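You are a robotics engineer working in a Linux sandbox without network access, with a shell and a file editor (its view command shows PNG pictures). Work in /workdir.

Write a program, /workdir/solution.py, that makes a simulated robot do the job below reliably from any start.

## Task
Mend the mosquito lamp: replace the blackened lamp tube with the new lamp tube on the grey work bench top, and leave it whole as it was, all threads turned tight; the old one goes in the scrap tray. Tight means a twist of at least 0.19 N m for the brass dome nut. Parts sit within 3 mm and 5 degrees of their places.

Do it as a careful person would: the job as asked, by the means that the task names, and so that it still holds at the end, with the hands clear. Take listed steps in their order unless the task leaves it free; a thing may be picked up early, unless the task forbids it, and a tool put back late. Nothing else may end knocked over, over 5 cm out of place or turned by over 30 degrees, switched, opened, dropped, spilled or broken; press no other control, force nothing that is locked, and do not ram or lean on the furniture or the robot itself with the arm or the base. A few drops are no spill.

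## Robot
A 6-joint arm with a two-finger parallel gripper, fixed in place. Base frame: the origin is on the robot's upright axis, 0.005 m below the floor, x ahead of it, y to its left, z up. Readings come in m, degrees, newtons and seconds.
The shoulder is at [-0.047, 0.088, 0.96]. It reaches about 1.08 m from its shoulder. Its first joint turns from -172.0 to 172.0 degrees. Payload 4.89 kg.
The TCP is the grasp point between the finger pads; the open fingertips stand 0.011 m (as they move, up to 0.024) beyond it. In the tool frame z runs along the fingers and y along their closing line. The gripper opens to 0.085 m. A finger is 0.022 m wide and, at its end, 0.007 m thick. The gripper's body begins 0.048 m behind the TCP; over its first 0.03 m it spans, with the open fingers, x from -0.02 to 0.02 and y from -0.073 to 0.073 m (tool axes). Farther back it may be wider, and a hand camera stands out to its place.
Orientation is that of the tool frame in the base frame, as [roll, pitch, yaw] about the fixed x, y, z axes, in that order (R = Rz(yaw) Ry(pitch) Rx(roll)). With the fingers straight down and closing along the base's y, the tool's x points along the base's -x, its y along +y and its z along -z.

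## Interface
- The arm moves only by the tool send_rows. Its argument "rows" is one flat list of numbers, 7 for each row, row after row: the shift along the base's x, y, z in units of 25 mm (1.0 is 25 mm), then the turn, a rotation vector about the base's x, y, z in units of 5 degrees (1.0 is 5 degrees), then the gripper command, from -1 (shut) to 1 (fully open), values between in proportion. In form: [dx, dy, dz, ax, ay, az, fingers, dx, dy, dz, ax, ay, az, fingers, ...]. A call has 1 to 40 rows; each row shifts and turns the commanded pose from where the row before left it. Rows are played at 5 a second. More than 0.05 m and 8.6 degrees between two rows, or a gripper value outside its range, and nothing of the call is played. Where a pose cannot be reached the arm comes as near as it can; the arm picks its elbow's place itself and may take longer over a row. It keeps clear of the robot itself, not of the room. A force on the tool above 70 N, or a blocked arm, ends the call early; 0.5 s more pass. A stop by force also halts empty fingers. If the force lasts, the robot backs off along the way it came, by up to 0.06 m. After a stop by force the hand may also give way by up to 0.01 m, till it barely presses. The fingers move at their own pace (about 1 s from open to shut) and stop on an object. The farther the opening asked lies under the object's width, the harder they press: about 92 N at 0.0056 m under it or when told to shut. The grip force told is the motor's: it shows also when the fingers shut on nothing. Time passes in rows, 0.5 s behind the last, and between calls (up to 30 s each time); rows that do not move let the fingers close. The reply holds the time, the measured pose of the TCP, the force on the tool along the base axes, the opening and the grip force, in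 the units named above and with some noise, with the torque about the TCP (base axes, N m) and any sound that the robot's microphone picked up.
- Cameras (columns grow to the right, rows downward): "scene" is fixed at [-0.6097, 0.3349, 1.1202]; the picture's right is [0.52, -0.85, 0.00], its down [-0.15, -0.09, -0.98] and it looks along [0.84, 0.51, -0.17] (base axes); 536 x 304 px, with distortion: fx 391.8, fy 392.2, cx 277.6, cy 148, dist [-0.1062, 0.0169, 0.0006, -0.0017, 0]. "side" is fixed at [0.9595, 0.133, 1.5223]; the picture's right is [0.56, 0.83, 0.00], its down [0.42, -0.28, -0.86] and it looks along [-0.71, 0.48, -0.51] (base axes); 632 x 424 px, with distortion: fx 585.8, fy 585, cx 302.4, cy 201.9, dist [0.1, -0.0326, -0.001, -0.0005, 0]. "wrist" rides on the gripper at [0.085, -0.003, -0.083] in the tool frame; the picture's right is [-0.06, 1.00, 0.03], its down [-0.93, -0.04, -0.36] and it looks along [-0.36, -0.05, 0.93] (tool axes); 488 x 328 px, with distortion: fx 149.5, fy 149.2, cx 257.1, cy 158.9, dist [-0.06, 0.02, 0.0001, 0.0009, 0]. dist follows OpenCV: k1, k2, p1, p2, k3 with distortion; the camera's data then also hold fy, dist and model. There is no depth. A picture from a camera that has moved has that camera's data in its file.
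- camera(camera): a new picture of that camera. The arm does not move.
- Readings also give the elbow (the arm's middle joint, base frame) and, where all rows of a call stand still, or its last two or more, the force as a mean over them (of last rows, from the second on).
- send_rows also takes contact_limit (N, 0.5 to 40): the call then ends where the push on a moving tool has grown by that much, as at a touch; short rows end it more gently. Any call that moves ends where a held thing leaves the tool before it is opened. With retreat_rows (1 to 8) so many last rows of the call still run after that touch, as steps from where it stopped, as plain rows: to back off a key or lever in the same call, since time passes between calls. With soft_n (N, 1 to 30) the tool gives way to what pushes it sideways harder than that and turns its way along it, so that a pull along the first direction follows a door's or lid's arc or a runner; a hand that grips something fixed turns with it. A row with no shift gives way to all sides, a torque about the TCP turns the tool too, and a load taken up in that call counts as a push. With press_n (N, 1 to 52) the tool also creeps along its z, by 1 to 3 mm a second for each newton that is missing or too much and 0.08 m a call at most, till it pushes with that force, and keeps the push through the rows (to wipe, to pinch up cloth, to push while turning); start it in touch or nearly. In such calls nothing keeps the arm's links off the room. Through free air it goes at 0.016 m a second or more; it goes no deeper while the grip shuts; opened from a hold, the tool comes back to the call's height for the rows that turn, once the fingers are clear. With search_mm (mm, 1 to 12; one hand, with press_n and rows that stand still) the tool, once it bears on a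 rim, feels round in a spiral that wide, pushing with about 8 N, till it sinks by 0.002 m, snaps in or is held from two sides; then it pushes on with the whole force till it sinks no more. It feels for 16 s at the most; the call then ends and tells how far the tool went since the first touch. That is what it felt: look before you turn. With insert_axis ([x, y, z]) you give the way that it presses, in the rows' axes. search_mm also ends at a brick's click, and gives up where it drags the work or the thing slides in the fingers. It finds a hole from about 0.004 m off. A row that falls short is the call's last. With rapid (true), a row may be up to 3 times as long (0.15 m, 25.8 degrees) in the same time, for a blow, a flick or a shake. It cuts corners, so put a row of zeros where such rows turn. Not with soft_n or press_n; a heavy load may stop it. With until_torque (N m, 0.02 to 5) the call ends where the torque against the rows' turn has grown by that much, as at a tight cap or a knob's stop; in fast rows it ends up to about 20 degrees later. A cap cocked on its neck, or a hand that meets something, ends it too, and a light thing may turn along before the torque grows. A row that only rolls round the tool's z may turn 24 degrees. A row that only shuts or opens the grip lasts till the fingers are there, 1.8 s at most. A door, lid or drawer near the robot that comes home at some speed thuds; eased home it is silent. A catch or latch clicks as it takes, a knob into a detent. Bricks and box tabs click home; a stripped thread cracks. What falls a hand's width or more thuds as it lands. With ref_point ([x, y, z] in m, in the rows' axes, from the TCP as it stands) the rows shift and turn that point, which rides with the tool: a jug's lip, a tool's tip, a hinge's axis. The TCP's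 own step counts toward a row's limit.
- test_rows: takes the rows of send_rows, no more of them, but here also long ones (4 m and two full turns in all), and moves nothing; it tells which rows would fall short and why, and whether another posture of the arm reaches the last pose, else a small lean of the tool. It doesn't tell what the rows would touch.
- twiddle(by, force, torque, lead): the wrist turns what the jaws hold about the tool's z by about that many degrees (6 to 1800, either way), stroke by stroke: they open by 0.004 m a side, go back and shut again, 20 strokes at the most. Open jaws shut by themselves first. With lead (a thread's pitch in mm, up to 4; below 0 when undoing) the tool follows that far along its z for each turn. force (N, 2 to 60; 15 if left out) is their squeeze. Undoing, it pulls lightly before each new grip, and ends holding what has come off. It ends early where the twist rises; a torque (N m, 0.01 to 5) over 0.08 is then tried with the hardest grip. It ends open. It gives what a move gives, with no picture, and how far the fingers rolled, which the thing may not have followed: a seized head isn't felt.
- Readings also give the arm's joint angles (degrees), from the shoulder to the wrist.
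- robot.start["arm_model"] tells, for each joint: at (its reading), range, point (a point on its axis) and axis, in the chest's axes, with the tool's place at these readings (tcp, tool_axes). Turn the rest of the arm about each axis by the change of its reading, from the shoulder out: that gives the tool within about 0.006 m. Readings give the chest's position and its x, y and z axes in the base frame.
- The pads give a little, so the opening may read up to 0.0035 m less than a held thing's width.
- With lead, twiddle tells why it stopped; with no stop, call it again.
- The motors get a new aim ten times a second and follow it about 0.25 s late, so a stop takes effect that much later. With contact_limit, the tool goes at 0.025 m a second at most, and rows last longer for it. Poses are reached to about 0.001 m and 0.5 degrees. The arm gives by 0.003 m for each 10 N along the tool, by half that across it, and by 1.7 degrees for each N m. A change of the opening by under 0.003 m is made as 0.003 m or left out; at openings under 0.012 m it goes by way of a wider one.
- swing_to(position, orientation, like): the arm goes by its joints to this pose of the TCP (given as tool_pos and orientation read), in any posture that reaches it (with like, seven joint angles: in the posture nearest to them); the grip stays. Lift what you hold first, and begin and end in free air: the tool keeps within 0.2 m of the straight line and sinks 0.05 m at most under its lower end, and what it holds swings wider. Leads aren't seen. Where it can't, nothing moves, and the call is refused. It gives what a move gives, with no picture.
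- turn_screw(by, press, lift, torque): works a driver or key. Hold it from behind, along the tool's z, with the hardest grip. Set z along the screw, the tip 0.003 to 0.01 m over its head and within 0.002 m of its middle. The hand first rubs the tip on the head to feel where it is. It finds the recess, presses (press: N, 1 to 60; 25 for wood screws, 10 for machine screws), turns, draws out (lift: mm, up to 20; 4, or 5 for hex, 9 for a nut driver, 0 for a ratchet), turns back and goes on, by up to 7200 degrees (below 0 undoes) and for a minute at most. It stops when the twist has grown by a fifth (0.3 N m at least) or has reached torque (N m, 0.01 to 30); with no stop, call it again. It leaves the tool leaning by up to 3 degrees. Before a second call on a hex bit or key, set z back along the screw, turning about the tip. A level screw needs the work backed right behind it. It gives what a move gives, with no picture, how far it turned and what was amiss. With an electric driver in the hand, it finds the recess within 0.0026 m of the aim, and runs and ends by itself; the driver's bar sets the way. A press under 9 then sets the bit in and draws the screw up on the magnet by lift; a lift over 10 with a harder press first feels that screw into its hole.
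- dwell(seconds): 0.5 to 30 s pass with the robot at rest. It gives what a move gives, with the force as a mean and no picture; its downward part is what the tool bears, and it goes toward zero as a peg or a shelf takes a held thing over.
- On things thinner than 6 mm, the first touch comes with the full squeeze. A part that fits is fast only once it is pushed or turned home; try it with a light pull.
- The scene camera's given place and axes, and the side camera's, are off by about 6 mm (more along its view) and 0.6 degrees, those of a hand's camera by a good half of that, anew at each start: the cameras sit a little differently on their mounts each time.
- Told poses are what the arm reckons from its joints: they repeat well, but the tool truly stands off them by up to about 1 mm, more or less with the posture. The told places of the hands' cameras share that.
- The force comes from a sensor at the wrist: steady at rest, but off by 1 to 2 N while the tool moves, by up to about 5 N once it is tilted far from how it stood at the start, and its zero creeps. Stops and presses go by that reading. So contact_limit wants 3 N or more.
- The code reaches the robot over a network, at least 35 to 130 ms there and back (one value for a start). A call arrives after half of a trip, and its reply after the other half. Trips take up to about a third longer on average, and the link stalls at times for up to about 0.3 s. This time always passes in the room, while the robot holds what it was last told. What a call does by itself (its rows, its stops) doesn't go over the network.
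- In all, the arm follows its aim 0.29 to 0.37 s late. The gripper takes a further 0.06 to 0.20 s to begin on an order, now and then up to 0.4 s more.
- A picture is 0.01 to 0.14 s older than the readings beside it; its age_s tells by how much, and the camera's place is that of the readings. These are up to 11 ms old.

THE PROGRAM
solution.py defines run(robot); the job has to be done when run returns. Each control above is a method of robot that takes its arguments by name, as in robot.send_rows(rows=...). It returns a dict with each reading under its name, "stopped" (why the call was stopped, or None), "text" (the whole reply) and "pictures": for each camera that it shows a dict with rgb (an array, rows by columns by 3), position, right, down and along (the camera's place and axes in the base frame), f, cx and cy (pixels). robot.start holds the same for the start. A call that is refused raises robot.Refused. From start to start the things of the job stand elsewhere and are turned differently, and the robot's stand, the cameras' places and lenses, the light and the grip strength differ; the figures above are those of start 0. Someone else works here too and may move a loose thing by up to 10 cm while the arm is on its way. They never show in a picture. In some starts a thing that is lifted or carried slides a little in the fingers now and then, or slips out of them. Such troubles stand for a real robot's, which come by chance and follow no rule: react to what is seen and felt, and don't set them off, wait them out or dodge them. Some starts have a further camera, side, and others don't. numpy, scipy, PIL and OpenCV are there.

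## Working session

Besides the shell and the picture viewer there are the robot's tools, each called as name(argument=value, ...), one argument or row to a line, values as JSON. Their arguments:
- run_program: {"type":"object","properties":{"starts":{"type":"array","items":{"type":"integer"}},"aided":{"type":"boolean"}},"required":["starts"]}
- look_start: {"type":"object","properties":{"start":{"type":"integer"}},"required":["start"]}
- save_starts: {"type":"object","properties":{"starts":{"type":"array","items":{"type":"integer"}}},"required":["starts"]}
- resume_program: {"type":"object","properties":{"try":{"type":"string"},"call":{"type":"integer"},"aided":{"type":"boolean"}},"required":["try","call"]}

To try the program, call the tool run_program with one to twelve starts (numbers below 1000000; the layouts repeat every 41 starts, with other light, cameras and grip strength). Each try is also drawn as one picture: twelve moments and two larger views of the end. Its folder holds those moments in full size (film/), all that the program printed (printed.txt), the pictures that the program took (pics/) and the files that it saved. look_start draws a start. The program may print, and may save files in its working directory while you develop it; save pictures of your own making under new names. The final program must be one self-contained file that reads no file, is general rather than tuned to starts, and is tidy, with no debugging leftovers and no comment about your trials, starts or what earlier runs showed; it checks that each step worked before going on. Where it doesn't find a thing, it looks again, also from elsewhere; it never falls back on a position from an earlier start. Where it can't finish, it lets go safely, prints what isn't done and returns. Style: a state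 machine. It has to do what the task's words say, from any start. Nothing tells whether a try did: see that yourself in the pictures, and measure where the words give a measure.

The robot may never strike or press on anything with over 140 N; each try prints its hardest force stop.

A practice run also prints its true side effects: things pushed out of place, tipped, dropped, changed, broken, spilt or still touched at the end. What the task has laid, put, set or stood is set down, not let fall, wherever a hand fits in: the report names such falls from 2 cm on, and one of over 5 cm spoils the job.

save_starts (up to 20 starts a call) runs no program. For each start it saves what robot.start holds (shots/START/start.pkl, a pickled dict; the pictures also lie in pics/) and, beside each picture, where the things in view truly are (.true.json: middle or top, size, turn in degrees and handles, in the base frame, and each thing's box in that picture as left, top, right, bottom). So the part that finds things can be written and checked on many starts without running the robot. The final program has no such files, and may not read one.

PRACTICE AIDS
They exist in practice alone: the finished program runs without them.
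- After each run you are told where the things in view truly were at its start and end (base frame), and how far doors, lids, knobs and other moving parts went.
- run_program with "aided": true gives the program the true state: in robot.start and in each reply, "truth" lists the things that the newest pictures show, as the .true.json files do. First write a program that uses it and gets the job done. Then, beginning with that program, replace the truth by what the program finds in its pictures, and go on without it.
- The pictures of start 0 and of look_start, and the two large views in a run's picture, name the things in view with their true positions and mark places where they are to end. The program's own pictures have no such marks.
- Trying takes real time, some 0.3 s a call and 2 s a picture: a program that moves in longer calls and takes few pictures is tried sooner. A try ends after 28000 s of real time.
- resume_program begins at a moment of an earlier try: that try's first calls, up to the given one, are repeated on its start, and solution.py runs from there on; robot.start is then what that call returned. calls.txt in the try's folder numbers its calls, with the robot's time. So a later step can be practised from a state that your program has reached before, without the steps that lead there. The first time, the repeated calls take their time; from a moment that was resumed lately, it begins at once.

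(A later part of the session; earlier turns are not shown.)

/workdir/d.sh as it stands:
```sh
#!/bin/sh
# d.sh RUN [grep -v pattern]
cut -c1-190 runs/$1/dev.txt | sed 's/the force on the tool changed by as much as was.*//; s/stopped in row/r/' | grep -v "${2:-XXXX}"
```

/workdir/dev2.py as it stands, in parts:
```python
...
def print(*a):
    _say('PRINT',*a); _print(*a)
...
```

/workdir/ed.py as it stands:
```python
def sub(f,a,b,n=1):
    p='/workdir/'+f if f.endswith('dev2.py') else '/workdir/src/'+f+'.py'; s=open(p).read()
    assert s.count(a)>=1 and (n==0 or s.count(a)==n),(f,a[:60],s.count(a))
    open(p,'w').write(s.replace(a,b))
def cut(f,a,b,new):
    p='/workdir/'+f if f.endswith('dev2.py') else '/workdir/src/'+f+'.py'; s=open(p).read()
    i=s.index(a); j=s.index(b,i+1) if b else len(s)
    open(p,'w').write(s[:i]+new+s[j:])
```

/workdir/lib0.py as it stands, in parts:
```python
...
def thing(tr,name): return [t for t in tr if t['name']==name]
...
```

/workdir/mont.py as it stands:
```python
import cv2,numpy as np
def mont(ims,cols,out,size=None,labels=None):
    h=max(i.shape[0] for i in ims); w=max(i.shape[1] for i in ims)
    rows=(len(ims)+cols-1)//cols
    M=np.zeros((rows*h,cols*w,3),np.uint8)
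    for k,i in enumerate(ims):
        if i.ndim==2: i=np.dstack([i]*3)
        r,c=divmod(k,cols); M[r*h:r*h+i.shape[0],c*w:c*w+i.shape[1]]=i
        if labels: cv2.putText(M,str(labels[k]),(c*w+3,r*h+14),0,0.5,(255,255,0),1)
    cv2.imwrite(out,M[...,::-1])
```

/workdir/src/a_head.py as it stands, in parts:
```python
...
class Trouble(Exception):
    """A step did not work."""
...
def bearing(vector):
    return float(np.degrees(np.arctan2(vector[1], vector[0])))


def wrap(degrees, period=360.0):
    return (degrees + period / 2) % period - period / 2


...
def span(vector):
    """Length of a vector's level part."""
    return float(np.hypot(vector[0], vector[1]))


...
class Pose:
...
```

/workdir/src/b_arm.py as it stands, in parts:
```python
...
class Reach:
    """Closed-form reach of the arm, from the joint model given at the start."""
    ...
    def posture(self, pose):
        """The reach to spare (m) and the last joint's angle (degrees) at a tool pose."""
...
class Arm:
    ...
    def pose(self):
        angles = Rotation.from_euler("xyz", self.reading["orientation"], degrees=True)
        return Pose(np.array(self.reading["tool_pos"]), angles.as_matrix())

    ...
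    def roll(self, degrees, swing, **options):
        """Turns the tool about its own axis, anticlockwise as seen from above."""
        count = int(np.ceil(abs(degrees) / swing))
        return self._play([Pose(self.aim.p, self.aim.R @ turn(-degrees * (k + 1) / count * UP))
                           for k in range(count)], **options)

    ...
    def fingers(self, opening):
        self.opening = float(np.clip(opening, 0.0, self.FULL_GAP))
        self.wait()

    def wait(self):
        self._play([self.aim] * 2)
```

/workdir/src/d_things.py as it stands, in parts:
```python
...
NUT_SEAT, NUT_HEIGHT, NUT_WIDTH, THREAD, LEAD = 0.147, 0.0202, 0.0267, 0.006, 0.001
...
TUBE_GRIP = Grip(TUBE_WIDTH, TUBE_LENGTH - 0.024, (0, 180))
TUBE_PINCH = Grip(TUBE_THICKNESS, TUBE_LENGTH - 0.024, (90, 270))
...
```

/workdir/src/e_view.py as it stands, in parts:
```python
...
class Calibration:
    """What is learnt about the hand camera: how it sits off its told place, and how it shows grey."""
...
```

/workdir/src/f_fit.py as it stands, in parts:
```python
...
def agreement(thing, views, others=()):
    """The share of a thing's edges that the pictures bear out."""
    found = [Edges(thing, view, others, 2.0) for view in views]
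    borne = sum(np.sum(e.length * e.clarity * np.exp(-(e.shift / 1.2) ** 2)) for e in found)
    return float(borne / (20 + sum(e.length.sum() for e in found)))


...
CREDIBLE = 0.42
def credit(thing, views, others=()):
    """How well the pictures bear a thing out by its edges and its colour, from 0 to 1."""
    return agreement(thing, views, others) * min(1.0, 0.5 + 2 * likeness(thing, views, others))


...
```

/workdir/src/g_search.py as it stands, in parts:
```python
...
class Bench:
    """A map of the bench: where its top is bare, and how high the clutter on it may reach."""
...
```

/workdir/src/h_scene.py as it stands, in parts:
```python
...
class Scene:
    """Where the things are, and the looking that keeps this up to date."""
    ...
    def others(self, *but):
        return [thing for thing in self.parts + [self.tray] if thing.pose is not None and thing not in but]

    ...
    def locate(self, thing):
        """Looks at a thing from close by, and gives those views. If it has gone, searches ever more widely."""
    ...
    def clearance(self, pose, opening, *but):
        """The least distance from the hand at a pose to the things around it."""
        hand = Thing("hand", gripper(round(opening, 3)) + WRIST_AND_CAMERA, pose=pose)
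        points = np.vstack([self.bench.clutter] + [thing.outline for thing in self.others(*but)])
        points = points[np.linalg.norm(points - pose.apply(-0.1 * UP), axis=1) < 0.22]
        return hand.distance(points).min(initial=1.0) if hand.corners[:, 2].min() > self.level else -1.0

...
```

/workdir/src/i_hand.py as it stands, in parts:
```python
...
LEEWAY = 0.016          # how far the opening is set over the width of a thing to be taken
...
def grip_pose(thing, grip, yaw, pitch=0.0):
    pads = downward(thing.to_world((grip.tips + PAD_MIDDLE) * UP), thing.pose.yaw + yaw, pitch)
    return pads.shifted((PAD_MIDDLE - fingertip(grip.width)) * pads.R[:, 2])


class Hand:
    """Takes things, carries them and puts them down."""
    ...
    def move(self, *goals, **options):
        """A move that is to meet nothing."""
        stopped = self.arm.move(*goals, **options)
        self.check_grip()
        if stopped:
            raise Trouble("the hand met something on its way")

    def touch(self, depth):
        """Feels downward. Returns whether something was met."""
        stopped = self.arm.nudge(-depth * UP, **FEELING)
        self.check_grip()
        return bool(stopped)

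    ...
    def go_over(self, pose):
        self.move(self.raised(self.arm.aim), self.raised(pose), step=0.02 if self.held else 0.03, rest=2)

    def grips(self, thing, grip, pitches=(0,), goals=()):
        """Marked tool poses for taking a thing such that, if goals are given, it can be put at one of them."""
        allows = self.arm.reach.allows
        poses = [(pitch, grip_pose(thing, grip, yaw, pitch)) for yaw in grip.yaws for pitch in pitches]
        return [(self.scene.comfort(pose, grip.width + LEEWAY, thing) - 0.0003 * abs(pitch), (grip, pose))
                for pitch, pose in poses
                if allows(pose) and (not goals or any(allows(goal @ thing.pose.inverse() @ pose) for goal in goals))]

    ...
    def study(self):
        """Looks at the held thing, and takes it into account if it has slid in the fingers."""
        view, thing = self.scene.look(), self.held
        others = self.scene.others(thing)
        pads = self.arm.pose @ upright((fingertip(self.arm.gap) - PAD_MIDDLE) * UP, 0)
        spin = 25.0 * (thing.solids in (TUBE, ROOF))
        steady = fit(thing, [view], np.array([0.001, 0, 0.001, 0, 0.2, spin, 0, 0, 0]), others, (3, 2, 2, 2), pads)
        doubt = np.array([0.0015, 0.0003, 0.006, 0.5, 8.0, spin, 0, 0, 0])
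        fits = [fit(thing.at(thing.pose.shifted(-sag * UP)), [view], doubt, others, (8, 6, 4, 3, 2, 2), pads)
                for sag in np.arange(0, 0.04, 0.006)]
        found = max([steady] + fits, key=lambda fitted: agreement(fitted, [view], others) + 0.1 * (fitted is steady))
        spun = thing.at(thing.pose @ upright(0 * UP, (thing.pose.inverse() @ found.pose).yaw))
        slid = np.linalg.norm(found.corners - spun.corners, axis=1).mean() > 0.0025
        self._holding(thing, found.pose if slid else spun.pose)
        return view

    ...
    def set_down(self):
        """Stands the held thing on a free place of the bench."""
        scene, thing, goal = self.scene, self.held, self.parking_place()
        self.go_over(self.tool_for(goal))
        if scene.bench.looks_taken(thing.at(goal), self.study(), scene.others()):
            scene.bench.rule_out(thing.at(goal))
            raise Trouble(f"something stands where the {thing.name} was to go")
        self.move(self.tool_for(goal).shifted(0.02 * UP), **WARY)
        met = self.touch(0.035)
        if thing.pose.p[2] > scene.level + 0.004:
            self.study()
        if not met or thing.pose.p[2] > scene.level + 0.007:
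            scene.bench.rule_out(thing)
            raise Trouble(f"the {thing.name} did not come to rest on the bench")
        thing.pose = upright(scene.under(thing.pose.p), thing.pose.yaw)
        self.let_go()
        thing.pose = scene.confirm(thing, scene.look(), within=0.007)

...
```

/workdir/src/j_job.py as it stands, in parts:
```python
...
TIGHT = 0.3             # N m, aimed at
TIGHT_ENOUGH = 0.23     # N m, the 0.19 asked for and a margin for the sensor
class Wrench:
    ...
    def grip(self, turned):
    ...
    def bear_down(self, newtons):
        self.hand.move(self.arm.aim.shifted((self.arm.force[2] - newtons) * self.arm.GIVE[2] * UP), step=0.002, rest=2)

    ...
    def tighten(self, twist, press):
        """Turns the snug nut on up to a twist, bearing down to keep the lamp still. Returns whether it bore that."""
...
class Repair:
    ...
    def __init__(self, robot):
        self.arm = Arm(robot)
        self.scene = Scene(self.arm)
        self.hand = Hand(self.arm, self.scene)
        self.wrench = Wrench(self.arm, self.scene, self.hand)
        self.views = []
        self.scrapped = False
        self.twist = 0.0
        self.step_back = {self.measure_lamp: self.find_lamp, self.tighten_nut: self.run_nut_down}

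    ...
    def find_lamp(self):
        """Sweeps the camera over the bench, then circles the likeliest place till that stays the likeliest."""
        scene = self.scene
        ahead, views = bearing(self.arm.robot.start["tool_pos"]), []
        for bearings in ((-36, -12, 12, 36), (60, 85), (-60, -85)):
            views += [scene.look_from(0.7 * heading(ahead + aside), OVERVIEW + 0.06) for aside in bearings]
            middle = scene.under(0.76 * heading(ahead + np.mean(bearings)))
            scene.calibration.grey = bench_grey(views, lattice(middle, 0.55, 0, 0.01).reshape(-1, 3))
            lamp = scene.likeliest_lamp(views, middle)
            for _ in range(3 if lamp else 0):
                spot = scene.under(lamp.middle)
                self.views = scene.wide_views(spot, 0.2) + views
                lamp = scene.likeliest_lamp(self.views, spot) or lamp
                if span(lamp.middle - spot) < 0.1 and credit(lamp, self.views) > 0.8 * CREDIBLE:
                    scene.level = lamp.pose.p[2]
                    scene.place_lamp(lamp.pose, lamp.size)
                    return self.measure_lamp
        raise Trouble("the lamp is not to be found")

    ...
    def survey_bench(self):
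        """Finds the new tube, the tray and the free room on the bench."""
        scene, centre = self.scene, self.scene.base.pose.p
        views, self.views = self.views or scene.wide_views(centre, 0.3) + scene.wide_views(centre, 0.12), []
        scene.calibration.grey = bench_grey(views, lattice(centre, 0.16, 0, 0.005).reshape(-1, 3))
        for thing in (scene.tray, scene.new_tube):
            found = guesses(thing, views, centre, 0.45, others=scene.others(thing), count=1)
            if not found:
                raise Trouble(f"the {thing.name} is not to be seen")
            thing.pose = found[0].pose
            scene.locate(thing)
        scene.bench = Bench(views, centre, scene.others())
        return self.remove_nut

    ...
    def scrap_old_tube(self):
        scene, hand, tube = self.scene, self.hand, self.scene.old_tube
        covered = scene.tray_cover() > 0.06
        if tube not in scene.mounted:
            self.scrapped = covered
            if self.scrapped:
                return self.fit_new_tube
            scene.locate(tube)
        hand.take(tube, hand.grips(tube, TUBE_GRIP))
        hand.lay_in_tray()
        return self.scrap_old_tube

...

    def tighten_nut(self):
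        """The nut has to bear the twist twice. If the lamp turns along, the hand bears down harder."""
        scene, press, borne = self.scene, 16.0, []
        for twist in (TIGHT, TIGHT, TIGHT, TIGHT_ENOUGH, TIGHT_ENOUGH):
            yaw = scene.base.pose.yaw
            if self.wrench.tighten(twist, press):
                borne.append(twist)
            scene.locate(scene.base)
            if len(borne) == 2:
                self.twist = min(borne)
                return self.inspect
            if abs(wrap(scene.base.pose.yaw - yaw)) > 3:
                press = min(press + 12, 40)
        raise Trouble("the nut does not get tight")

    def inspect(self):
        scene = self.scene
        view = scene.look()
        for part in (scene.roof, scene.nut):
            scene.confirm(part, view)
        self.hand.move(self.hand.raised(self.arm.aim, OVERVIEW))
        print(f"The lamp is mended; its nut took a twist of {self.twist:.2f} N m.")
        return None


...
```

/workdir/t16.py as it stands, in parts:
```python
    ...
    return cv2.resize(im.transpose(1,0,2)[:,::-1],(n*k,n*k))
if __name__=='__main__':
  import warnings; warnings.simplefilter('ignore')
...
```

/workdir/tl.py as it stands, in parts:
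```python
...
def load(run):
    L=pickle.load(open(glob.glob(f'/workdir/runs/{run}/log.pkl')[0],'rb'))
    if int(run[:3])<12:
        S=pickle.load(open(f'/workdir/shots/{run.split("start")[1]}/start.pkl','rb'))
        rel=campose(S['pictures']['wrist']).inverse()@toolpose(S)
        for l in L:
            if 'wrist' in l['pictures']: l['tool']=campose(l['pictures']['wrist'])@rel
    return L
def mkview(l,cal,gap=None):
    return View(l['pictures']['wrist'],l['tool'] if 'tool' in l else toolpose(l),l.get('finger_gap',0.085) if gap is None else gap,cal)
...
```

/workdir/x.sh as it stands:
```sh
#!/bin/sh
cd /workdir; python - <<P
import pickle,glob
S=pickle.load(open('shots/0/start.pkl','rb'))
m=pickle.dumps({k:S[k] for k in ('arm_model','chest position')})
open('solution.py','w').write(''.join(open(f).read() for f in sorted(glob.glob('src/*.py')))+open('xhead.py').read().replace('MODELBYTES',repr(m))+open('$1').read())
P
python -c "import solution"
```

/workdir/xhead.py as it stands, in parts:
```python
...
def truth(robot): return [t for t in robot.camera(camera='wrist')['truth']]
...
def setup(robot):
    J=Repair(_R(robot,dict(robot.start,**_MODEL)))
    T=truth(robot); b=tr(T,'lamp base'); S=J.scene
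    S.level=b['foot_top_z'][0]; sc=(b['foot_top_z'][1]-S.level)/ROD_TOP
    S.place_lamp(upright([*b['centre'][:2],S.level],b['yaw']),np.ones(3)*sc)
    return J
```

```bash
cd /workdir && python - <<'E'
from ed import *
sub('j_job','credit(lamp, self.views) > 0.8 * CREDIBLE','credit(lamp, self.views) > CREDIBLE')
E
cat xhead.py | head -60; cat > t31.py <<'E'
from tl import *; import tl
class FA(Arm):
    def __init__(s,S): s.reach=Reach(S); s.reading=S; s.opening=0.085; s.pivot=np.zeros(3)
def rebuild(run,tag='fit_new_tube',k=2):
    L=load(run); S0=pickle.load(open('shots/0/start.pkl','rb'))
    arm=FA(S0); S=Scene(arm)
    i=[i for i,l in enumerate(L) if l['tag']==tag][k]; l=L[i]
    n=[j for j,l in enumerate(L) if l['tag']=='measure_lamp'][0]
    j=[j for j,l in enumerate(L) if l['tag']=='remove_nut'][0]
    S.calibration=Calibration(l['mount'].copy(),l['grey'].copy()); S.level=l['level']
    def setb(l):
        S.mounted=set()
        for t in S.parts+[S.tray]:
            if t.name in l['belief']:
                p,R,size,m=l['belief'][t.name]; t.pose=Pose(p,R); t.size=size
                if m: S.mounted.add(t)
    setb(L[j])
    V=[mkview(x,S.calibration) for x in L[:4]+L[n-6:n+4]]
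    S.bench=Bench(V,S.base.pose.p,S.others())
    setb(l)
    return L,S,Hand(arm,S),i
if __name__=='__main__':
  for run in sys.argv[1:]:
    L,S,H,i=rebuild(run); t=S.new_tube
    print(run,'r %.3f'%span(t.pose.p-S.arm.reach.shoulder),'rel yaw %.0f'%wrap(t.pose.yaw-bearing(t.pose.p-S.arm.reach.shoulder),180))
    for g,n in ((TUBE_GRIP,'grip'),(TUBE_PINCH,'pinch')):
        for yaw in g.yaws:
            out=[]
            for p in range(-35,36,5):
                P=grip_pose(t,g,yaw,p); sl,ro=S.arm.reach.posture(P)
                if sl>0.0: out.append('%d:%.0f/%.0f/%.0f'%(p,1e3*S.clearance(P,g.width+LEEWAY,t),sl*1e3,ro))
            print('  ',n,yaw,' '.join(out))
E
python t31.py 029_start30 029_start22 029_start23 029_start26 029_start27 024_start41 024_start42
```

```text
# ===== experiment head
import pickle, traceback
class _R:
    def __init__(s,r,st): s.r=r; s.start=st; s.Refused=r.Refused
    def __getattr__(s,n): return getattr(s.r,n)
_MODEL=pickle.loads(MODELBYTES)
_N={'lamp base':'mosquito lamp base','cage':'lamp cage','roof':'lamp roof','dome nut':'brass dome nut','new tube':'lamp tube','blackened tube':'blackened lamp tube','scrap tray':'scrap tray'}
def truth(robot): return [t for t in robot.camera(camera='wrist')['truth']]
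def tr(T,name): return [t for t in T if t['name']==_N[name] and 'centre' in t][0]
def setup(robot):
    J=Repair(_R(robot,dict(robot.start,**_MODEL)))
    T=truth(robot); b=tr(T,'lamp base'); S=J.scene
    S.level=b['foot_top_z'][0]; sc=(b['foot_top_z'][1]-S.level)/ROD_TOP
    S.place_lamp(upright([*b['centre'][:2],S.level],b['yaw']),np.ones(3)*sc)
    return J
029_start30 r 0.948 rel yaw 38
   grip 0 -35:-13/82/-48 -30:-8/69/-48 -25:2/55/-48 -20:11/39/-48 -15:21/23/-48 -10:26/6/-48
   grip 180 10:26/6/132 15:23/23/132 20:22/39/132 25:25/55/132 30:27/69/132 35:29/82/132
   pinch 90 15:28/11/-134 20:30/23/-134 25:30/34/-134 30:29/44/-134 35:28/53/-135
   pinch 270 -35:-9/53/45 -30:-1/44/46 -25:8/34/46 -20:15/23/46 -15:21/11/46
029_start22 r 0.957 rel yaw 61
   grip 0 -35:45/30/-75 -30:44/22/-74 -25:42/13/-74 -20:38/3/-73
   grip 180 20:23/3/107 25:23/13/106 30:24/22/106 35:34/30/105
   pinch 90 10:-2/0/-158 15:1/19/-158 20:7/37/-158 25:12/53/-158 30:20/67/-158 35:25/80/-159
   pinch 270 -35:-1/80/21 -30:9/67/22 -25:17/53/22 -20:25/37/22 -15:31/19/22 -10:36/0/22
029_start23 r 0.911 rel yaw -53
   grip 0 0:-10/7/-135 5:-5/21/-134 10:1/34/-134 15:4/47/-133 20:12/59/-133 25:15/70/-133 30:15/79/-133 35:25/88/-133
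   grip 180 -35:36/88/47 -30:42/79/47 -25:41/70/47 -20:38/59/47 -15:40/47/47 -10:35/34/46 -5:33/21/46 0:30/7/45
   pinch 90 0:13/7/135 5:13/25/134 10:16/44/133 15:16/61/133 20:16/78/132 25:18/94/132 30:21/109/132 35:23/122/133
   pinch 270 -35:43/122/-47 -30:45/109/-48 -25:47/94/-48 -20:43/78/-48 -15:38/61/-47 -10:35/44/-47 -5:32/25/-46 0:28/7/-45
029_start26 r 0.986 rel yaw -0
   grip 0 20:39/20/172 25:40/39/173 30:41/56/173 35:41/71/173
   grip 180 -35:9/71/-7 -30:13/56/-7 -25:22/39/-7 -20:30/20/-8
   pinch 90 
   pinch 270 
029_start27 r 0.927 rel yaw -5
   grip 0 5:34/15/176 10:39/38/176 15:45/59/176 20:51/79/176 25:57/98/176 30:53/115/177 35:50/130/177
   grip 180 -35:26/130/-3 -30:27/115/-3 -25:29/98/-4 -20:37/79/-4 -15:44/59/-4 -10:50/38/-4 -5:54/15/-4
   pinch 90 
   pinch 270 
024_start41 r 0.927 rel yaw 83
   grip 0 -35:19/1/-102 -30:19/1/-100
   grip 180 30:19/1/80 35:19/1/78
   pinch 90 5:-1/13/179 10:7/36/179 15:13/57/179 20:22/78/179 25:26/96/179 30:21/114/179 35:17/129/179
   pinch 270 -35:-10/129/-1 -30:-9/114/-1 -25:1/96/-1 -20:10/78/-1 -15:20/57/-1 -10:31/36/-1 -5:42/13/-1
024_start42 r 0.980 rel yaw 6
   grip 0 -35:22/77/-14 -30:33/62/-14 -25:37/45/-14 -20:37/26/-15 -15:37/5/-15
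   grip 180 15:30/5/165 20:33/26/165 25:39/45/166 30:39/62/166 35:39/77/166
   pinch 90 
   pinch 270 
```

```bash
cd /workdir && cat t24.py; grep -h SLID runs/02[2-9]_*/dev.txt | grep -v "\[-\?0.[0-9] -\?0.[0-9] -\?0.[0-9]\] \[" | cut -c12-220
```

```text
from tl import *
from multiprocessing import Pool
cv2.setNumThreads(1)
def job(run):
    L=load(run); out=[]
    for i,l in enumerate(L):
        if not l['held'] or 'wrist' not in l['pictures']: continue
        v=view(l); B=beliefs(l); th=B[l['held']]; others=[b for b in B.values() if b is not th]; t=truth_of(l,th)
        if not t: continue
        tool=toolpose(l); pads=tool@upright((fingertip(l['finger_gap'])-PAD_MIDDLE)*UP,0)
        spin=25.0*(th.solids in (TUBE,ROOF))
        st=fit(th,[v],np.array([0.001,0,0.001,0,0.2,spin,0,0,0]),others,(3,2,2,2),pads)
        out.append((th.name.split()[-1],run,i,pads.R.T@(th.middle-t['centre'])*1e3,pads.R.T@(st.middle-t['centre'])*1e3,np.linalg.norm(st.pose.p-th.pose.p)*1e3,agreement(st,[v],others)))
    return out
runs=[r.split('/')[-1] for r in sorted(glob.glob('runs/022_*')+glob.glob('runs/024_*')+glob.glob('runs/016_*'))]
with Pool(2) as p: R=sum(p.map(job,runs),[])
for n in ('tube','cage','roof','nut'):
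    X=[r for r in R if r[0]==n and np.linalg.norm(r[3])<3.2]
    print(n,len(X),'belief',np.mean([r[3] for r in X],0),np.std([r[3] for r in X],0),'steady',np.mean([r[4] for r in X],0),np.std([r[4] for r in X],0),'shift pct',np.percentile([r[5] for r in X],[50,90,100]))
    for r in R:
        if r[0]==n and np.linalg.norm(r[3])>=3.2: print('   ',*r[1:5],'%.1f %.2f'%r[5:])
   study cage pic 47 0.83 0.83 0.84 0.84 0.55 0.55 0.52 0.84 0.54 ERR[0.0 0.1 6.0] yaw 0.5 tilt 0.2/0 SLID [-1.4 0.1 8.1] [-0.1 -0.2 -0.0] -> ERR[-0.9 0.9 -2.1] yaw 0.5 tilt 0.3/0
   study cage pic 26 0.47 0.56 0.72 0.63 0.62 0.51 0.51 0.72 0.41 ERR[-0.1 0.6 14.8] yaw -0.2 tilt 0.1/0 SLID [0.1 -0.3 16.3] [0.4 0.2 0.0] -> ERR[-0.1 0.8 -1.5] yaw -0.2 tilt 0.3/0
   study cage pic 27 0.84 0.84 0.67 0.67 0.56 0.60 0.60 0.84 0.59 ERR[0.4 -0.4 3.4] yaw 0.3 tilt 0.3/0 SLID [-0.2 0.5 5.8] [-0.2 -0.1 0.0] -> ERR[0.1 -0.1 -2.5] yaw 0.3 tilt 0.1/0
   study cage pic 47 0.79 0.79 0.79 0.58 0.57 0.57 0.55 0.79 0.59 ERR[0.4 -0.7 4.8] yaw -0.3 tilt 0.0/0 SLID [-0.9 -0.4 6.7] [0.3 -0.1 -0.0] -> ERR[0.9 -1.3 -1.9] yaw -0.3 tilt 0.3/0
   study cage pic 26 0.65 0.85 0.68 0.68 0.58 0.57 0.57 0.85 0.57 ERR[0.0 -0.3 3.4] yaw 0.2 tilt 0.3/0 SLID [-0.2 0.2 6.9] [0.1 0.0 0.0] -> ERR[-0.2 -0.0 -3.5] yaw 0.2 tilt 0.4/0
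   study cage pic 47 0.68 0.78 0.73 0.59 0.60 0.60 0.59 0.78 0.61 ERR[-0.2 -0.3 4.1] yaw 0.1 tilt 0.3/0 SLID [-1.0 0.2 6.8] [0.0 0.0 -0.0] -> ERR[-1.0 0.4 -2.6] yaw 0.1 tilt 0.3/0
   study dome nut pic 75 0.68 0.68 0.68 0.24 0.31 0.33 0.37 0.68 0.14 ERR[-0.3 -1.1 3.8] yaw 0.0 tilt 0.4/0 SLID [-0.5 -0.0 5.4] [0.0 -1.1 0.0] -> ERR[-0.1 -0.8 -1.5] yaw 0.0 tilt 1.0/0
   study blackened tube pic 33 0.61 0.71 0.72 0.68 0.52 0.45 0.43 0.42 ERR[0.1 0.3 0.7] yaw -0.3 tilt 24.6/25 SLID [-1.0 -0.7 2.3] [0.3 1.2 0.5] -> ERR[0.8 -0.2 -2.1] yaw -0.9 tilt 25.8/25
   study cage pic 46 0.53 0.78 0.78 0.58 0.54 0.54 0.52 0.49 ERR[0.9 -0.3 2.3] yaw 0.6 tilt 0.2/0 SLID [-0.5 0.3 4.4] [-0.2 -0.2 0.0] -> ERR[1.3 -0.2 -2.1] yaw 0.6 tilt 0.4/0
   study dome nut pic 61 0.21 0.69 0.26 0.37 0.40 0.37 0.35 0.30 ERR[0.0 0.2 -4.2] yaw 0.0 tilt 0.1/0 SLID [-0.1 -0.2 -2.8] [0.0 -0.1 0.0] -> ERR[0.2 0.2 -1.4] yaw 0.0 tilt 0.1/0
   study cage pic 46 0.56 0.81 0.81 0.81 0.50 0.50 0.49 0.50 ERR[0.6 -0.3 3.4] yaw 0.0 tilt 0.2/0 SLID [-0.8 -0.1 5.8] [0.1 0.2 -0.0] -> ERR[1.6 -0.2 -2.4] yaw 0.0 tilt 0.1/0
   study cage pic 52 0.51 0.60 0.72 0.72 0.53 0.53 0.53 0.53 ERR[0.1 -0.1 4.4] yaw -0.1 tilt 0.2/0 SLID [-0.7 0.0 7.5] [-0.0 0.1 -0.0] -> ERR[-0.3 0.7 -3.0] yaw -0.1 tilt 0.2/0
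   study cage pic 47 0.61 0.77 0.77 0.77 0.61 0.61 0.60 0.54 ERR[-0.0 -0.2 -0.8] yaw -0.3 tilt 0.2/0 SLID [-1.0 -0.7 2.9] [0.1 0.0 -0.0] -> ERR[-0.4 0.9 -3.7] yaw -0.3 tilt 0.2/0
   study new tube pic 39 0.14 0.46 0.42 0.43 0.49 0.21 0.12 0.47 ERR[2.5 -5.4 -0.8] yaw 0.0 tilt 0.3/5 SLID [-21.4 0.9 12.7] [0.0 -10.2 -1.4] -> ERR[-1.8 0.8 -20.9] yaw 1.4 tilt 10.1/5
   study new tube pic 40 0.08 0.27 0.20 0.24 0.25 0.24 0.19 0.15 ERR[-2.3 -0.8 -21.2] yaw 0.9 tilt 0.5/5 SLID [0.5 0.2 2.7] [-0.0 0.2 -0.2] -> ERR[-3.9 -1.1 -23.3] yaw 1.1 tilt 0.7/5
   study new tube pic 42 0.40 0.47 0.48 0.43 0.46 0.51 0.51 0.49 ERR[2.9 -0.9 -23.0] yaw 1.9 tilt 0.1/5 SLID [-13.2 1.1 18.5] [-0.0 -0.5 -0.7] -> ERR[1.1 -0.9 -45.6] yaw 2.5 tilt 0.5/5
   study new tube pic 43 0.00 0.17 0.15 0.12 0.12 0.11 0.11 0.14 ERR[-3.3 3.6 -46.2] yaw 2.1 tilt 4.4/9 SLID [5.0 1.6 3.2] [-0.0 2.6 -1.5] -> ERR[-7.3 3.7 -46.5] yaw 3.3 tilt 5.5/9
```

```bash
cd /workdir && python - <<'E'
from ed import *
sub('i_hand','met = self.touch(0.035)','met = self.touch(0.07)')
sub('i_hand','''        found = max([steady] + fits, key=lambda fitted: agreement(fitted, [view], others) + 0.1 * (fitted is steady))
''','''        found = max([steady] + fits, key=lambda fitted: agreement(fitted, [view], others) + 0.1 * (fitted is steady)
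                    - 3 * np.linalg.norm(fitted.pose.p - thing.pose.p))
''')
sub('i_hand','''        """Marked tool poses for taking a thing such that, if goals are given, it can be put at one of them."""
''','''        """Marked tool poses for taking a thing such that, if goals are given, it can be put at one of them.

        A pitch counts against a pose, the more so if it keeps the camera from seeing the thing's side."""
''')
sub('i_hand','thing) - 0.0003 * abs(pitch), (grip, pose))','thing) - 0.0003 * max(-pitch, 3 * pitch), (grip, pose))')
E
for r in 029_start29 024_start50 029_start28; do ./d.sh $r | sed -n '/STATE run_nut_down/,$p' | grep -v "confirm\|END" | cut -c1-170; done
```

```text
 734.7 #355 STATE run_nut_down
 933.6 #449       stop r 10: the torque grew by the amount asked; the commanded  [0.0, -0.2, 0.3] z 0.1692 
 936.5 #449   wrench run_down True rise 0.0 axis 0.0 0.4 0.0 0.0 0.1 0.1 0.1 0.0 0.0 0.0 0.1 0.2 0.1 0.0 0.3 0.3 0.1 0.2 0.0 0.0 0.1 0.0 [ 0.  -0.2  0.3] 18.2 ERR[-0.1 -0
 939.6 #451 STATE tighten_nut
 947.5 #454   nutyaw 105
 980.0 #478   wrench tighten False rise 0.0 axis 0.1 0.1 0.06/1/-0.3 [-0.06 -0.14 -0.33] 0.0 ERR[-0.1 0.0 -0.4] yaw 1.8 tilt 0.0/0
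 986.6 #482   recognise lamp base pic 67 2 0.70/0.73@0 0.39/0.84@29 0.37/0.71@29 0.33/0.71@27 ERR[-0.2 0.2 -0.4] yaw 1.4 tilt 0.0/0
 995.3 #485   nutyaw 99
1023.1 #505   wrench tighten False rise 0.0 axis 0.0 0.0 0.07/1/-0.1 [-0.13 -0.34 -0.18] 0.1 ERR[-0.1 0.0 -0.4] yaw 1.6 tilt 0.0/0
1029.8 #509   recognise lamp base pic 70 2 0.71/0.73@0 0.40/0.85@28 0.38/0.70@29 0.32/0.71@27 ERR[-0.3 0.2 -0.4] yaw 1.2 tilt 0.0/0
1038.5 #512   nutyaw 96
1067.3 #531   wrench tighten False rise 0.0 axis 0.1 0.3 0.03/1/-0.4 [ 0.   -0.31 -0.23] 0.0 ERR[0.0 0.3 -0.4] yaw 1.6 tilt 0.0/0
1074.2 #535   recognise lamp base pic 73 2 0.72/0.72@0 0.42/0.85@27 0.38/0.70@28 0.33/0.71@27 ERR[-0.2 0.3 -0.4] yaw 1.2 tilt 0.0/0
1082.8 #538   nutyaw 95
1106.6 #559       stop r 2: the torque grew by the amount asked; the commanded p [0.1, -0.4, 0.7] z 0.1700 
1110.8 #561   wrench tighten True rise 0.0 axis 0.3 0.2 0.11/1/0.2 [ 0.08 -0.15  0.  ] 0.0 ERR[-0.3 0.1 -0.4] yaw 1.7 tilt 0.0/0
1117.5 #565   recognise lamp base pic 76 2 0.71/0.72@0 0.42/0.86@27 0.37/0.69@30 0.32/0.70@27 ERR[-0.2 0.3 -0.4] yaw 1.3 tilt 0.0/0
1126.1 #568   nutyaw 95
1143.2 #583       stop r 2: the torque grew by the amount asked; the commanded p [0.0, -0.3, 1.2] z 0.1696 
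1147.5 #585   wrench tighten True rise 0.0 axis 0.2 0.1 0.08/1/-0.2 [-0.1  -0.29  0.04] 0.1 ERR[-0.1 0.2 -0.4] yaw 1.7 tilt 0.0/0
1153.9 #589   recognise lamp base pic 79 2 0.72/0.73@0 0.42/0.85@27 0.38/0.70@30 0.34/0.71@27 ERR[-0.4 0.2 -0.4] yaw 1.2 tilt 0.0/0
1153.9 #589 STATE inspect
1157.1 #591 PRINT The lamp is mended; its nut took a twist of 0.23 N m.
1157.1 #591   nutyaw 94
 737.4 #337 STATE run_nut_down
 919.0 #416       stop r 4: the torque grew by the amount asked; the commanded p [0.2, 2.4, -0.1] z 0.1730 
 920.7 #416   wrench run_down True rise 0.7 axis 0.1 0.1 0.1 0.0 0.0 0.1 0.0 0.2 0.2 0.2 0.0 0.2 0.1 0.2 0.3 0.2 0.4 0.0 [ 0.2  2.4 -0.1] 16.5 ERR[0.1 0.7 -0.3] yaw -0.4 
 924.2 #418 STATE tighten_nut
 933.4 #421   nutyaw 179
 969.3 #445   wrench tighten False rise 0.7 axis 0.0 0.2 0.05/0/0.3 [-0.11  1.77 -0.47] 0.0 ERR[0.2 0.5 -0.3] yaw -0.4 tilt 0.0/0
 976.4 #449   recognise lamp base pic 64 2 0.73/0.77@0 0.38/0.79@27 0.38/0.84@27 0.31/0.57@29 ERR[-0.1 0.6 -0.3] yaw -0.5 tilt 0.0/0
 985.2 #452   nutyaw 175
1013.4 #470   wrench tighten False rise 0.7 axis 0.1 0.1 0.06/0/0.6 [-0.44  1.56 -0.24] 0.1 ERR[0.2 0.7 -0.3] yaw -0.5 tilt 0.0/0
1020.3 #474   recognise lamp base pic 67 2 0.72/0.77@0 0.38/0.80@27 0.38/0.84@28 0.32/0.58@29 ERR[-0.3 0.6 -0.3] yaw -0.7 tilt 0.0/0
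1028.9 #477   nutyaw 171
1049.2 #492       stop r 3: the torque grew by the amount asked; the commanded p [0.2, 1.2, 1.1] z 0.1723 
1054.0 #494   wrench tighten True rise 0.7 axis 0.2 0.1 0.09/1/-0.3 [-0.41  1.25 -0.51] 0.1 ERR[0.0 0.7 -0.3] yaw -0.7 tilt 0.0/0
1060.9 #498   recognise lamp base pic 70 2 0.72/0.76@0 0.39/0.85@27 0.38/0.78@29 0.31/0.57@28 ERR[-0.3 0.5 -0.3] yaw -0.6 tilt 0.0/0
1069.6 #501   nutyaw 169
1089.5 #516       stop r 2: the torque grew by the amount asked; the commanded p [-0.4, 1.2, 0.1] z 0.1730 
1094.0 #518   wrench tighten True rise 0.7 axis 0.0 0.1 0.06/1/0.4 [-0.38  1.3  -0.55] 0.1 ERR[0.0 0.8 -0.3] yaw -0.6 tilt 0.0/0
1101.2 #522   recognise lamp base pic 73 2 0.72/0.76@0 0.38/0.78@28 0.37/0.84@28 0.32/0.58@29 ERR[-0.3 0.5 -0.3] yaw -0.9 tilt 0.0/0
1101.2 #522 STATE inspect
1104.6 #524 PRINT The lamp is mended; its nut took a twist of 0.23 N m.
1104.6 #524   nutyaw 169
 705.7 #324 STATE run_nut_down
 896.3 #404       stop r 32: the torque grew by the amount asked; the commanded  [0.0, 0.6, -0.3] z 0.1804 
 903.9 #404   wrench run_down True rise 0.0 axis 0.1 0.2 0.2 0.1 0.1 0.1 0.1 0.0 0.1 0.2 0.0 0.1 0.1 0.1 0.2 0.1 0.2 0.2 0.0 0.0 [ 0.   0.6 -0.3] 32.1 ERR[0.9 0.5 -0.6] y
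 907.3 #406 STATE tighten_nut
 917.6 #409   nutyaw 80
 936.5 #424       stop r 6: the torque grew by the amount asked; the commanded p [-0.1, 0.9, -0.6] z 0.1809 
 942.5 #426   wrench tighten True rise 0.0 axis 0.1 0.1 0.00/0/-0.5 [-0.06 -0.28 -0.55] 0.0 ERR[0.8 0.4 -0.6] yaw -0.7 tilt 0.0/0
 949.5 #430   recognise lamp base pic 67 2 0.71/0.77@0 0.37/0.84@34 0.35/0.75@34 0.31/0.57@32 ERR[0.2 -0.5 -0.6] yaw -0.4 tilt 0.0/0
 957.3 #433   nutyaw 71
 978.3 #450       stop r 7: the torque grew by the amount asked; the commanded p [1.1, -2.1, 1.2] z 0.1813 
 984.8 #452   wrench tighten True rise 0.0 axis 0.3 0.0 -0.09/0/-0.2 [ 0.35 -0.56 -0.63] 0.1 ERR[0.1 -0.5 -0.6] yaw -0.7 tilt 0.0/0
 991.4 #456   recognise lamp base pic 70 2 0.72/0.77@0 0.39/0.84@34 0.36/0.74@34 0.31/0.57@32 ERR[0.4 -0.2 -0.6] yaw -0.2 tilt 0.0/0
 991.4 #456 STATE inspect
 995.1 #458 PRINT The lamp is mended; its nut took a twist of 0.30 N m.
 995.1 #458   nutyaw 62
```

```bash
cd /workdir && python - <<'E'
from tl import *
for r in ('029_start29','024_start50','029_start28','029_start27','029_start20'):
    L=load(r)
    if r=='029_start29': print([k for k in L[-3] if k not in('pictures','truth','belief')]); print(L[-3]['text'][:400])
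    print(r,[(l['tag'][:5],l.get('torque',[0,0,9])[2]) for l in L[::8]+L[-14:-2:3]])
E
ls runs/029_start29; sed -n '470,480p;555,561p' runs/029_start29/calls.txt | cut -c1-250; cat runs/029_start29/printed.txt
```

```text
['stopped', 'text', 'taken', 'tool_pos', 'orientation', 'finger_gap', 't', 'tag', 'mount', 'grey', 'level', 'held']
taken
029_start29 [('find_', 9), ('find_', 9), ('surve', 9), ('remov', 9), ('scrap', 9), ('fit_n', 9), ('fit_c', 9), ('fit_r', 9), ('run_n', 9), ('tight', 9), ('inspe', 9), ('tight', 9), ('tight', 9), ('tight', 9), ('tight', 9)]
024_start50 [('find_', 9), ('find_', 9), ('surve', 9), ('remov', 9), ('scrap', 9), ('fit_n', 9), ('fit_r', 9), ('fit_n', 9), ('tight', 9), ('tight', 9), ('tight', 9), ('tight', 9), ('tight', 9), ('tight', 9)]
029_start28 [('find_', 9), ('find_', 9), ('surve', 9), ('remov', 9), ('scrap', 9), ('fit_n', 9), ('fit_c', 9), ('fit_r', 9), ('run_n', 9), ('inspe', 9), ('fit_n', 9), ('fit_n', 9), ('tight', 9), ('tight', 9)]
029_start27 [('find_', 9), ('find_', 9), ('surve', 9), ('remov', 9), ('scrap', 9), ('fit_n', 9), ('fit_c', 9), ('fit_r', 9), ('fit_n', 9), ('tight', 9), ('fit_n', 9), ('fit_n', 9), ('tight', 9), ('tight', 9)]
029_start20 [('find_', 9), ('find_', 9), ('surve', 9), ('remov', 9), ('scrap', 9), ('fit_n', 9), ('fit_c', 9), ('fit_r', 9), ('run_n', 9), ('inspe', 9), ('fit_n', 9), ('fit_n', 9), ('tight', 9), ('tight', 9)]
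calls.txt
dev.txt
film
film.png
log.pkl
pics
printed.txt
solution.py
470 966.5 s send_rows
471 967.5 s send_rows
472 968.6 s send_rows
473 970.2 s send_rows
474 971.5 s send_rows
475 975.6 s send_rows
476 976.4 s send_rows
477 977.9 s send_rows
478 980.0 s send_rows
479 982.5 s send_rows
480 982.5 s camera
555 1102.6 s send_rows
556 1103.6 s send_rows
557 1105.3 s send_rows
558 1106.6 s send_rows
559 1107.5 s send_rows
560 1108.9 s send_rows
561 1110.8 s send_rows
The lamp is mended; its nut took a twist of 0.23 N m.
```

```bash
cd /workdir && ls e*.py; cat > e30.py <<'E'
def run(robot):
    J=setup(robot); A,S,H,W=J.arm,J.scene,J.hand,J.wrench
    def tq(n=4):
        o=[]
        for _ in range(n): A.wait(); o.append(A.twist)
        return o
    print('open',tq(6))
    A.opening=NUT_WIDTH+LEEWAY; H.go_over(W.pose(45)); H.move(W.pose(45),step=0.002,contact_limit=4)
    print('open at nut',tq())
    W.grip(45); print('grip45',tq()); W.grip(-45); print('grip-45',tq(),A.squeeze)
    for rep in range(2):
        A.fingers(0.0); print('hard',tq(),A.squeeze,A.gap)
        W.bear_down(16 if rep==0 else 3); W.bear_down(16 if rep==0 else 3); print('bear',tq(),A.force)
        o=[]
        for k in range(9):
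            A.roll(-2,2); o.append(A.twist)
        print('roll',o,tq(),A.force)
        A.fingers(NUT_WIDTH+LEEWAY); print('released',tq())
        T=truth(robot); print([(t['name'],t['yaw']) for t in T if t['name'] in('brass dome nut','mosquito lamp base')])
        W.grip(-45)
    r=robot.twiddle(by=60,force=40,torque=0.3); print(r['text'])
E
./x.sh e30.py
```

```text
e1.py
e10.py
e11.py
e12.py
e13.py
e14.py
e2.py
e3.py
e4.py
e5.py
e6.py
e7.py
e8.py
e9.py
ed.py
```

resume_program(
  try="029_start29",
  call=451,
  aided=true,
)

```text
start 29: the program ran to its end; ended at 1065 s after 104 calls; force stops 0; side effects: the hand isn't clear of mz base; picture: runs/030_start29/film.png
truly, at the start (base frame, m): mosquito lamp base middle [0.395, 0.476, 0.814], turned -66.0 degrees; lamp tube middle [0.446, 0.647, 0.784], turned 111.0 degrees; lamp tube middle [0.386, 0.495, 0.802], turned -66.0 degrees; lamp cage middle [0.395, 0.476, 0.808], turned -66.0 degrees; lamp roof middle [0.395, 0.476, 0.866], turned -66.0 degrees; brass dome nut middle [0.395, 0.476, 0.887], turned -66.0 degrees; blackened lamp tube middle [0.404, 0.457, 0.802], turned -66.0 degrees; scrap tray top [0.544, 0.63, 0.742], turned 49.0 degrees; tennis ball middle [0.167, 0.648, 0.775], turned -10.0 degrees; brown lost property dish middle [0.167, 0.648, 0.751], turned -10.0 degrees
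truly, at the end (base frame, m): mosquito lamp base middle [0.395, 0.476, 0.814], turned -66.0 degrees; lamp tube middle [0.404, 0.457, 0.802], turned 114.0 degrees; lamp tube middle [0.387, 0.496, 0.802], turned -66.0 degrees; lamp cage middle [0.395, 0.477, 0.808], turned -65.0 degrees; lamp roof middle [0.396, 0.477, 0.866], turned -64.0 degrees; brass dome nut middle [0.395, 0.476, 0.887], turned 24.0 degrees; blackened lamp tube middle [0.547, 0.631, 0.749], turned 49.0 degrees; scrap tray top [0.542, 0.627, 0.742], turned 48.0 degrees; scrap tray middle [0.542, 0.627, 0.753], turned 48.0 degrees; tennis ball middle [0.167, 0.648, 0.775], turned -10.0 degrees; brown lost property dish middle [0.167, 0.648, 0.751], turned -10.0 degrees; yellow pump head middle [0.224, 0.822, 0.749], turned -90.0 degrees; thumb nut middle [0.091, 0.761, 0.749], turned 5.0 degrees
open [0.01, 0.02, 0.01, 0.02, 0.01, 0.0]
open at nut [0.01, 0.01, 0.0, 0.02]
grip45 [0.02, 0.02, 0.03, 0.02]
grip-45 [0.01, 0.02, -0.03, 0.04] 21.5
hard [-0.03, 0.08, -0.03, -0.03] 33.5 0.0256
bear [0.0, 0.02, 0.03, 0.02] [-2.51 -2.23 13.53]
roll [0.19, 0.18, 0.25, 0.23, 0.19, 0.17, 0.15, 0.13, 0.12] [0.08, 0.06, 0.05, 0.1] [-1.87 -2.41 11.22]
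released [0.0, 0.01, 0.01, 0.02]
[('mosquito lamp base', -66.0), ('brass dome nut', 32.0)]
hard [0.02, 0.07, 0.13, 0.03] 33.1 0.0256
bear [0.12, 0.08, 0.06, 0.06] [-0.35 -0.03  3.41]
roll [0.28, 0.27, 0.34, 0.33, 0.34, 0.31, 0.28, 0.23, 0.25] [0.07, 0.03, 0.07, 0.06] [-0.48  0.11  0.65]
released [0.01, 0.01, 0.01, 0.01]
[('mosquito lamp base', -66.0), ('brass dome nut', 27.0)]
t: 1064.9
tool_pos: [0.3951, 0.4761, 0.9081]
orientation: [-179.9, 0.0, 174.6]
contact_force: [0.1, -0.3, 0.0]
mean force: [0.05, -0.2, 0.0]
torque: [0.08, 0.03, 0.01]
finger_gap: 0.038
grasp_force: 0.0
joint angles: [41.6, 18.8, 0.0, 103.9, 122.6, 90.1, 47.0]
elbow: [0.1581, 0.0959, 1.3621]
chest position: [-0.0002, 0.0001, 0.96]
chest axes: [[1.0, 0.0, 0.0], [0.0, 1.0, 0.0], [0.0, 0.0, 1.0]]
fingers rolled: 0.0
strokes: 2
stopped: the twist at the wrist rose to the torque asked for
```

```bash
cd /workdir && python - <<'E'
from ed import *
cut('j_job','    def tighten_nut(self):','    def inspect(self):','''    def tighten_nut(self):
        """The nut has to bear the twist twice. The hand bears down more if the lamp turns, less if the pads slip."""
        scene, press, borne = self.scene, 16.0, []
        for twist in [TIGHT] * 4 + [TIGHT_ENOUGH] * 3:
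            yaw = scene.base.pose.yaw
            bore = self.wrench.tighten(twist, press)
            borne += [twist] * bore
            scene.locate(scene.base)
            if len(borne) == 2:
                self.twist = min(borne)
                return self.inspect
            if abs(wrap(scene.base.pose.yaw - yaw)) > 3:
                press = min(press + 12, 40)
            elif not bore:
                press = max(press - 8, 4)
        raise Trouble("the nut does not get tight")

''')
E
grep -h "close " runs/029_*/dev.txt runs/024_*/dev.txt runs/022_*/dev.txt | grep "cage" | awk '{print $7}' | sort -n | tr '\n' ' '; echo; python st.py '02[249]_*' | cut -c1-220
```

```text
16.2 16.4 16.8 16.8 17.2 17.9 18.4 18.4 18.7 19.5 19.6 20.0 22.6 22.9 23.5 23.6 24.6 24.9 25.4 25.9 26.4 26.5 26.5 26.7 27.2 27.7 27.8 28.2 28.6 29.1 29.7 31.1 31.3 32.5 32.8 32.9 33.0 33.1 33.3 33.5 33.6 33.7 33.9 34.2 36.0 36.1 36.3 36.3 36.4 36.5 41.6 42.0 42.6 48.9 
022_start44 find_lamp[0,0,0,0,0,0] measure_lamp[0,0,0,0,0,0] recover[0,0,0,0,0] <measure_lamp: the lamp is not where it was seen> <measure_lamp: the lamp is not where it was seen> <measure_lamp: the lamp is not where it 
022_start50 scrap_old_tube[0,0] cage[2] roof[2] c0.27 CRASH
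022_start51 scrap_old_tube[0,0] roof[0,1] c0.22 <fit_roof: the roof is not where it was> CRASH
022_start52 scrap_old_tube[0,0] new_tube[2] cage[8] slid:tube[-0.0,0.0,0.0] c0.24 slid:tube[0.0,-0.0,0.0] slid:cage[-1.4,0.1,8.1] CRASH
022_start53 scrap_old_tube[0,0] new_tube[2] roof[0,18,1] recover[0,0] c0.22 <fit_roof: the roof is not where it was> <fit_roof: the roof did not go into its seat> CRASH
022_start54 scrap_old_tube[0,0] new_tube[2] roof[4] c0.29 CRASH
022_start55 scrap_old_tube[0,0] cage[2] c0.33 CRASH
022_start56 scrap_old_tube[0,0] slid:cage[0.1,-0.3,16.3] c0.24 CRASH
022_start57 scrap_old_tube[0,0,0,0,0,0,0] recover[0,0,0,0,0] slid:cage[-0.2,0.5,5.8] slid:tube[0.0,-0.0,-0.0] c0.07 <scrap_old_tube: the hand met something on its way> c0.07 <scrap_old_tube: the blackened tube is not whe
022_start58 scrap_old_tube[0,0] c0.34 slid:tube[-0.0,0.0,0.0] slid:cage[-0.9,-0.4,6.7] CRASH
022_start59 scrap_old_tube[0,0] c0.26 CRASH
022_start60 scrap_old_tube[0,0] c0.27 slid:tube[-0.0,-0.0,0.0] CRASH
024_start41 scrap_old_tube[0,0] nut[4] c0.00 c0.19 (110) T=T (97) T=T (95)
024_start42 scrap_old_tube[0,0] new_tube[2] c0.00 c0.30 (-109) T=T (-113) T=T (-117)
024_start44 scrap_old_tube[0,0] new_tube[10] nut[7] c0.01 c0.22 (22) T=T (14) T=T (11)
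024_start50 scrap_old_tube[0,0] nut[5] c0.00 c0.22 (179) T=F (175) T=F (171) T=T (169) T=T (169)
024_start53 scrap_old_tube[0,0] cage[2] c0.00 c0.26 (-81) T=T (-88) T=T (-97)
024_start57 scrap_old_tube[0,0] new_tube[4] nut[18,1] c0.00 slid:tube[0.0,0.0,0.0] c0.12 <fit_nut: the dome nut did not go into its seat> (145) T=T (138) T=T (134)
029_start20 scrap_old_tube[0,0] c0.00 slid:tube[-1.0,-0.7,2.3] c0.20 s:new_tube slid:cage[-0.5,0.3,4.4] s:cage slid:nut[-0.1,-0.2,-2.8] (119) T=T (114) T=T (106)
029_start21 scrap_old_tube[0,0] c0.00 c0.25 (-36) T=T (-47) T=T (-49)
029_start22 scrap_old_tube[0,0] c0.00 c0.25 (-6) T=T (-24) T=T (-26)
029_start23 scrap_old_tube[0,0] nut[0,1] c0.00 c0.30 slid:tube[-0.0,0.0,0.0] s:new_tube s:cage <fit_nut: the dome nut is not where it was> (93) T=T (81) T=T (79)
029_start24 scrap_old_tube[0,0] c0.00 c0.31 (-167) T=T (-180) T=T (179)
029_start25 scrap_old_tube[0,0] roof[0,1] slid:roof[0.0,-0.0,0.0] c0.00 c0.31 s:new_tube slid:cage[-0.8,-0.1,5.8] <fit_roof: the roof is not where it was> (49) T=F (32) T=T (27) T=T (22)
029_start26 scrap_old_tube[0,0] c0.00 c0.33 s:new_tube slid:cage[-0.7,0.0,7.5] s:cage s:roof (93) T=T (82) T=T (78)
029_start27 scrap_old_tube[0,0] c0.00 c0.30 s:roof (106) T=T (102) T=T (101)
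029_start28 scrap_old_tube[0,0] c0.00 c0.32 slid:cage[-1.0,-0.7,2.9] s:cage (80) T=T (71) T=T (62)
029_start29 scrap_old_tube[0,0] slid:roof[0.0,0.0,0.0] c0.00 c0.31 slid:roof[0.0,-0.0,0.0] (105) T=F (99) T=F (96) T=F (95) T=T (95) T=T (94)
029_start30 scrap_old_tube[0,0] recover[0,0,0,0,0] c0.00 c0.23 slid:tube[-21.4,0.9,12.7] <fit_new_tube: the new tube did not come to rest on the bench> slid:tube[0.5,0.2,2.7] <fit_new_tube: the new tube did not come to r
```

```bash
cd /workdir && python - <<'E'
from ed import *
sub('j_job','scene, press, borne = self.scene, 16.0, []','scene, press, least, borne = self.scene, 16.0, 4.0, []')
sub('j_job','press = min(press + 12, 40)','press = least = min(press + 10, 40)')
sub('j_job','press = max(press - 8, 4)','press = max(press - 8, least)')
E
grep -l "slipped\|leaves the tool\|left the" runs/*/dev.txt runs/*/printed.txt; grep -h "heard" runs/*/dev.txt | sed 's/.*heard//' | sort | uniq -c; ls -d runs/0[12]*_start* | wc -l;  grep -h "PRINT" runs/0[12]*/dev.txt | sed 's/.*PRINT//' | sort | uniq -c | sort -rn
```

```text
runs/013_start9/dev.txt
runs/016_start46/dev.txt
runs/022_start52/dev.txt
runs/022_start57/dev.txt
runs/024_start57/dev.txt
runs/028_start57/dev.txt
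runs/013_start9/printed.txt
      1 : crash, thud']
      3 : thud']
93
     26  remove_cage: the arm was stopped in row 30: the force on the tool changed by as much as was asked; the commanded pose now lies on the row's line, as far along as the tool got
     19  remove_cage: the arm was stopped in row 29: the force on the tool changed by as much as was asked; the commanded pose now lies on the row's line, as far along as the tool got
     18  measure_lamp: the lamp is not where it was seen
     16  tighten_nut: the nut is not tight yet
     16  The lamp is mended; its nut took a twist of 0.30 N m.
     15  Not done: blackened tube in the scrap tray; new tube fitted; lamp built up and nut tight
     13  fit_new_tube: the lamp is not where it was
     10  fit_nut: the dome nut is not where it was
      6  remove_roof: there is no room for the roof
      6  fit_new_tube: the new tube did not come to rest on the bench
      5  scrap_old_tube: the blackened tube is not where it was
      5  fit_nut: the arm was stopped in row 36: the force on the tool changed by as much as was asked; the commanded pose now lies on the row's line, as far along as the tool got
      5  fit_cage: the cage is not to be found
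      4  remove_nut: the arm was stopped in row 5: the force on the tool changed by as much as was asked; the commanded pose now lies on the row's line, as far along as the tool got
      4  fit_roof: the roof is not where it was
      4  fit_nut: the dome nut did not go into its seat
      4  fit_new_tube: the new tube did not go into its seat
      3  fit_roof: the roof did not go into its seat
      2  scrap_old_tube: the scrap tray is not where it was
      2  The lamp is mended; its nut took a twist of 0.33 N m.
      2  The lamp is mended; its nut took a twist of 0.23 N m.
      2  Not done: the new tube is not on the lamp; the blackened tube is not in the scrap tray; the dome nut is not tightened
      2  Not done: the dome nut is not tightened
      1  scrap_old_tube: the hand met something on its way
      1  remove_nut: the arm was stopped in row 4: the force on the tool changed by as much as was asked; the commanded pose now lies on the row's line, as far along as the tool got
      1  remove_nut: the arm was stopped in row 3: the force on the tool changed by as much as was asked; the commanded pose now lies on the row's line, as far along as the tool got
      1  fit_cage: the cage slipped out
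      1  fit_cage: the cage did not go into its seat
      1  find_lamp: row 1 steps farther than a row can; nothing moved
      1  The lamp is mended; its nut took a twist of 0.42 N m.
      1  The lamp is mended; its nut took a twist of 0.40 N m.
      1  The lamp is mended; its nut took a twist of 0.34 N m.
      1  The lamp is mended; its nut took a twist of 0.31 N m.
      1  The lamp is mended; its nut took a twist of 0.28 N m.
      1  The lamp is mended; its nut took a twist of 0.26 N m.
      1  Not done: the new tube is not on the lamp; the cage is not on the lamp; the roof is not on the lamp; the dome nut is not on the lamp; the dome nut is not tightened
      1  Not done: the new tube is not on the lamp; the cage is not on the lamp; the roof is not on the lamp; the dome nut is not on the lamp; the blackened tube is not in the scrap tray; the dome nut is not tightened
```

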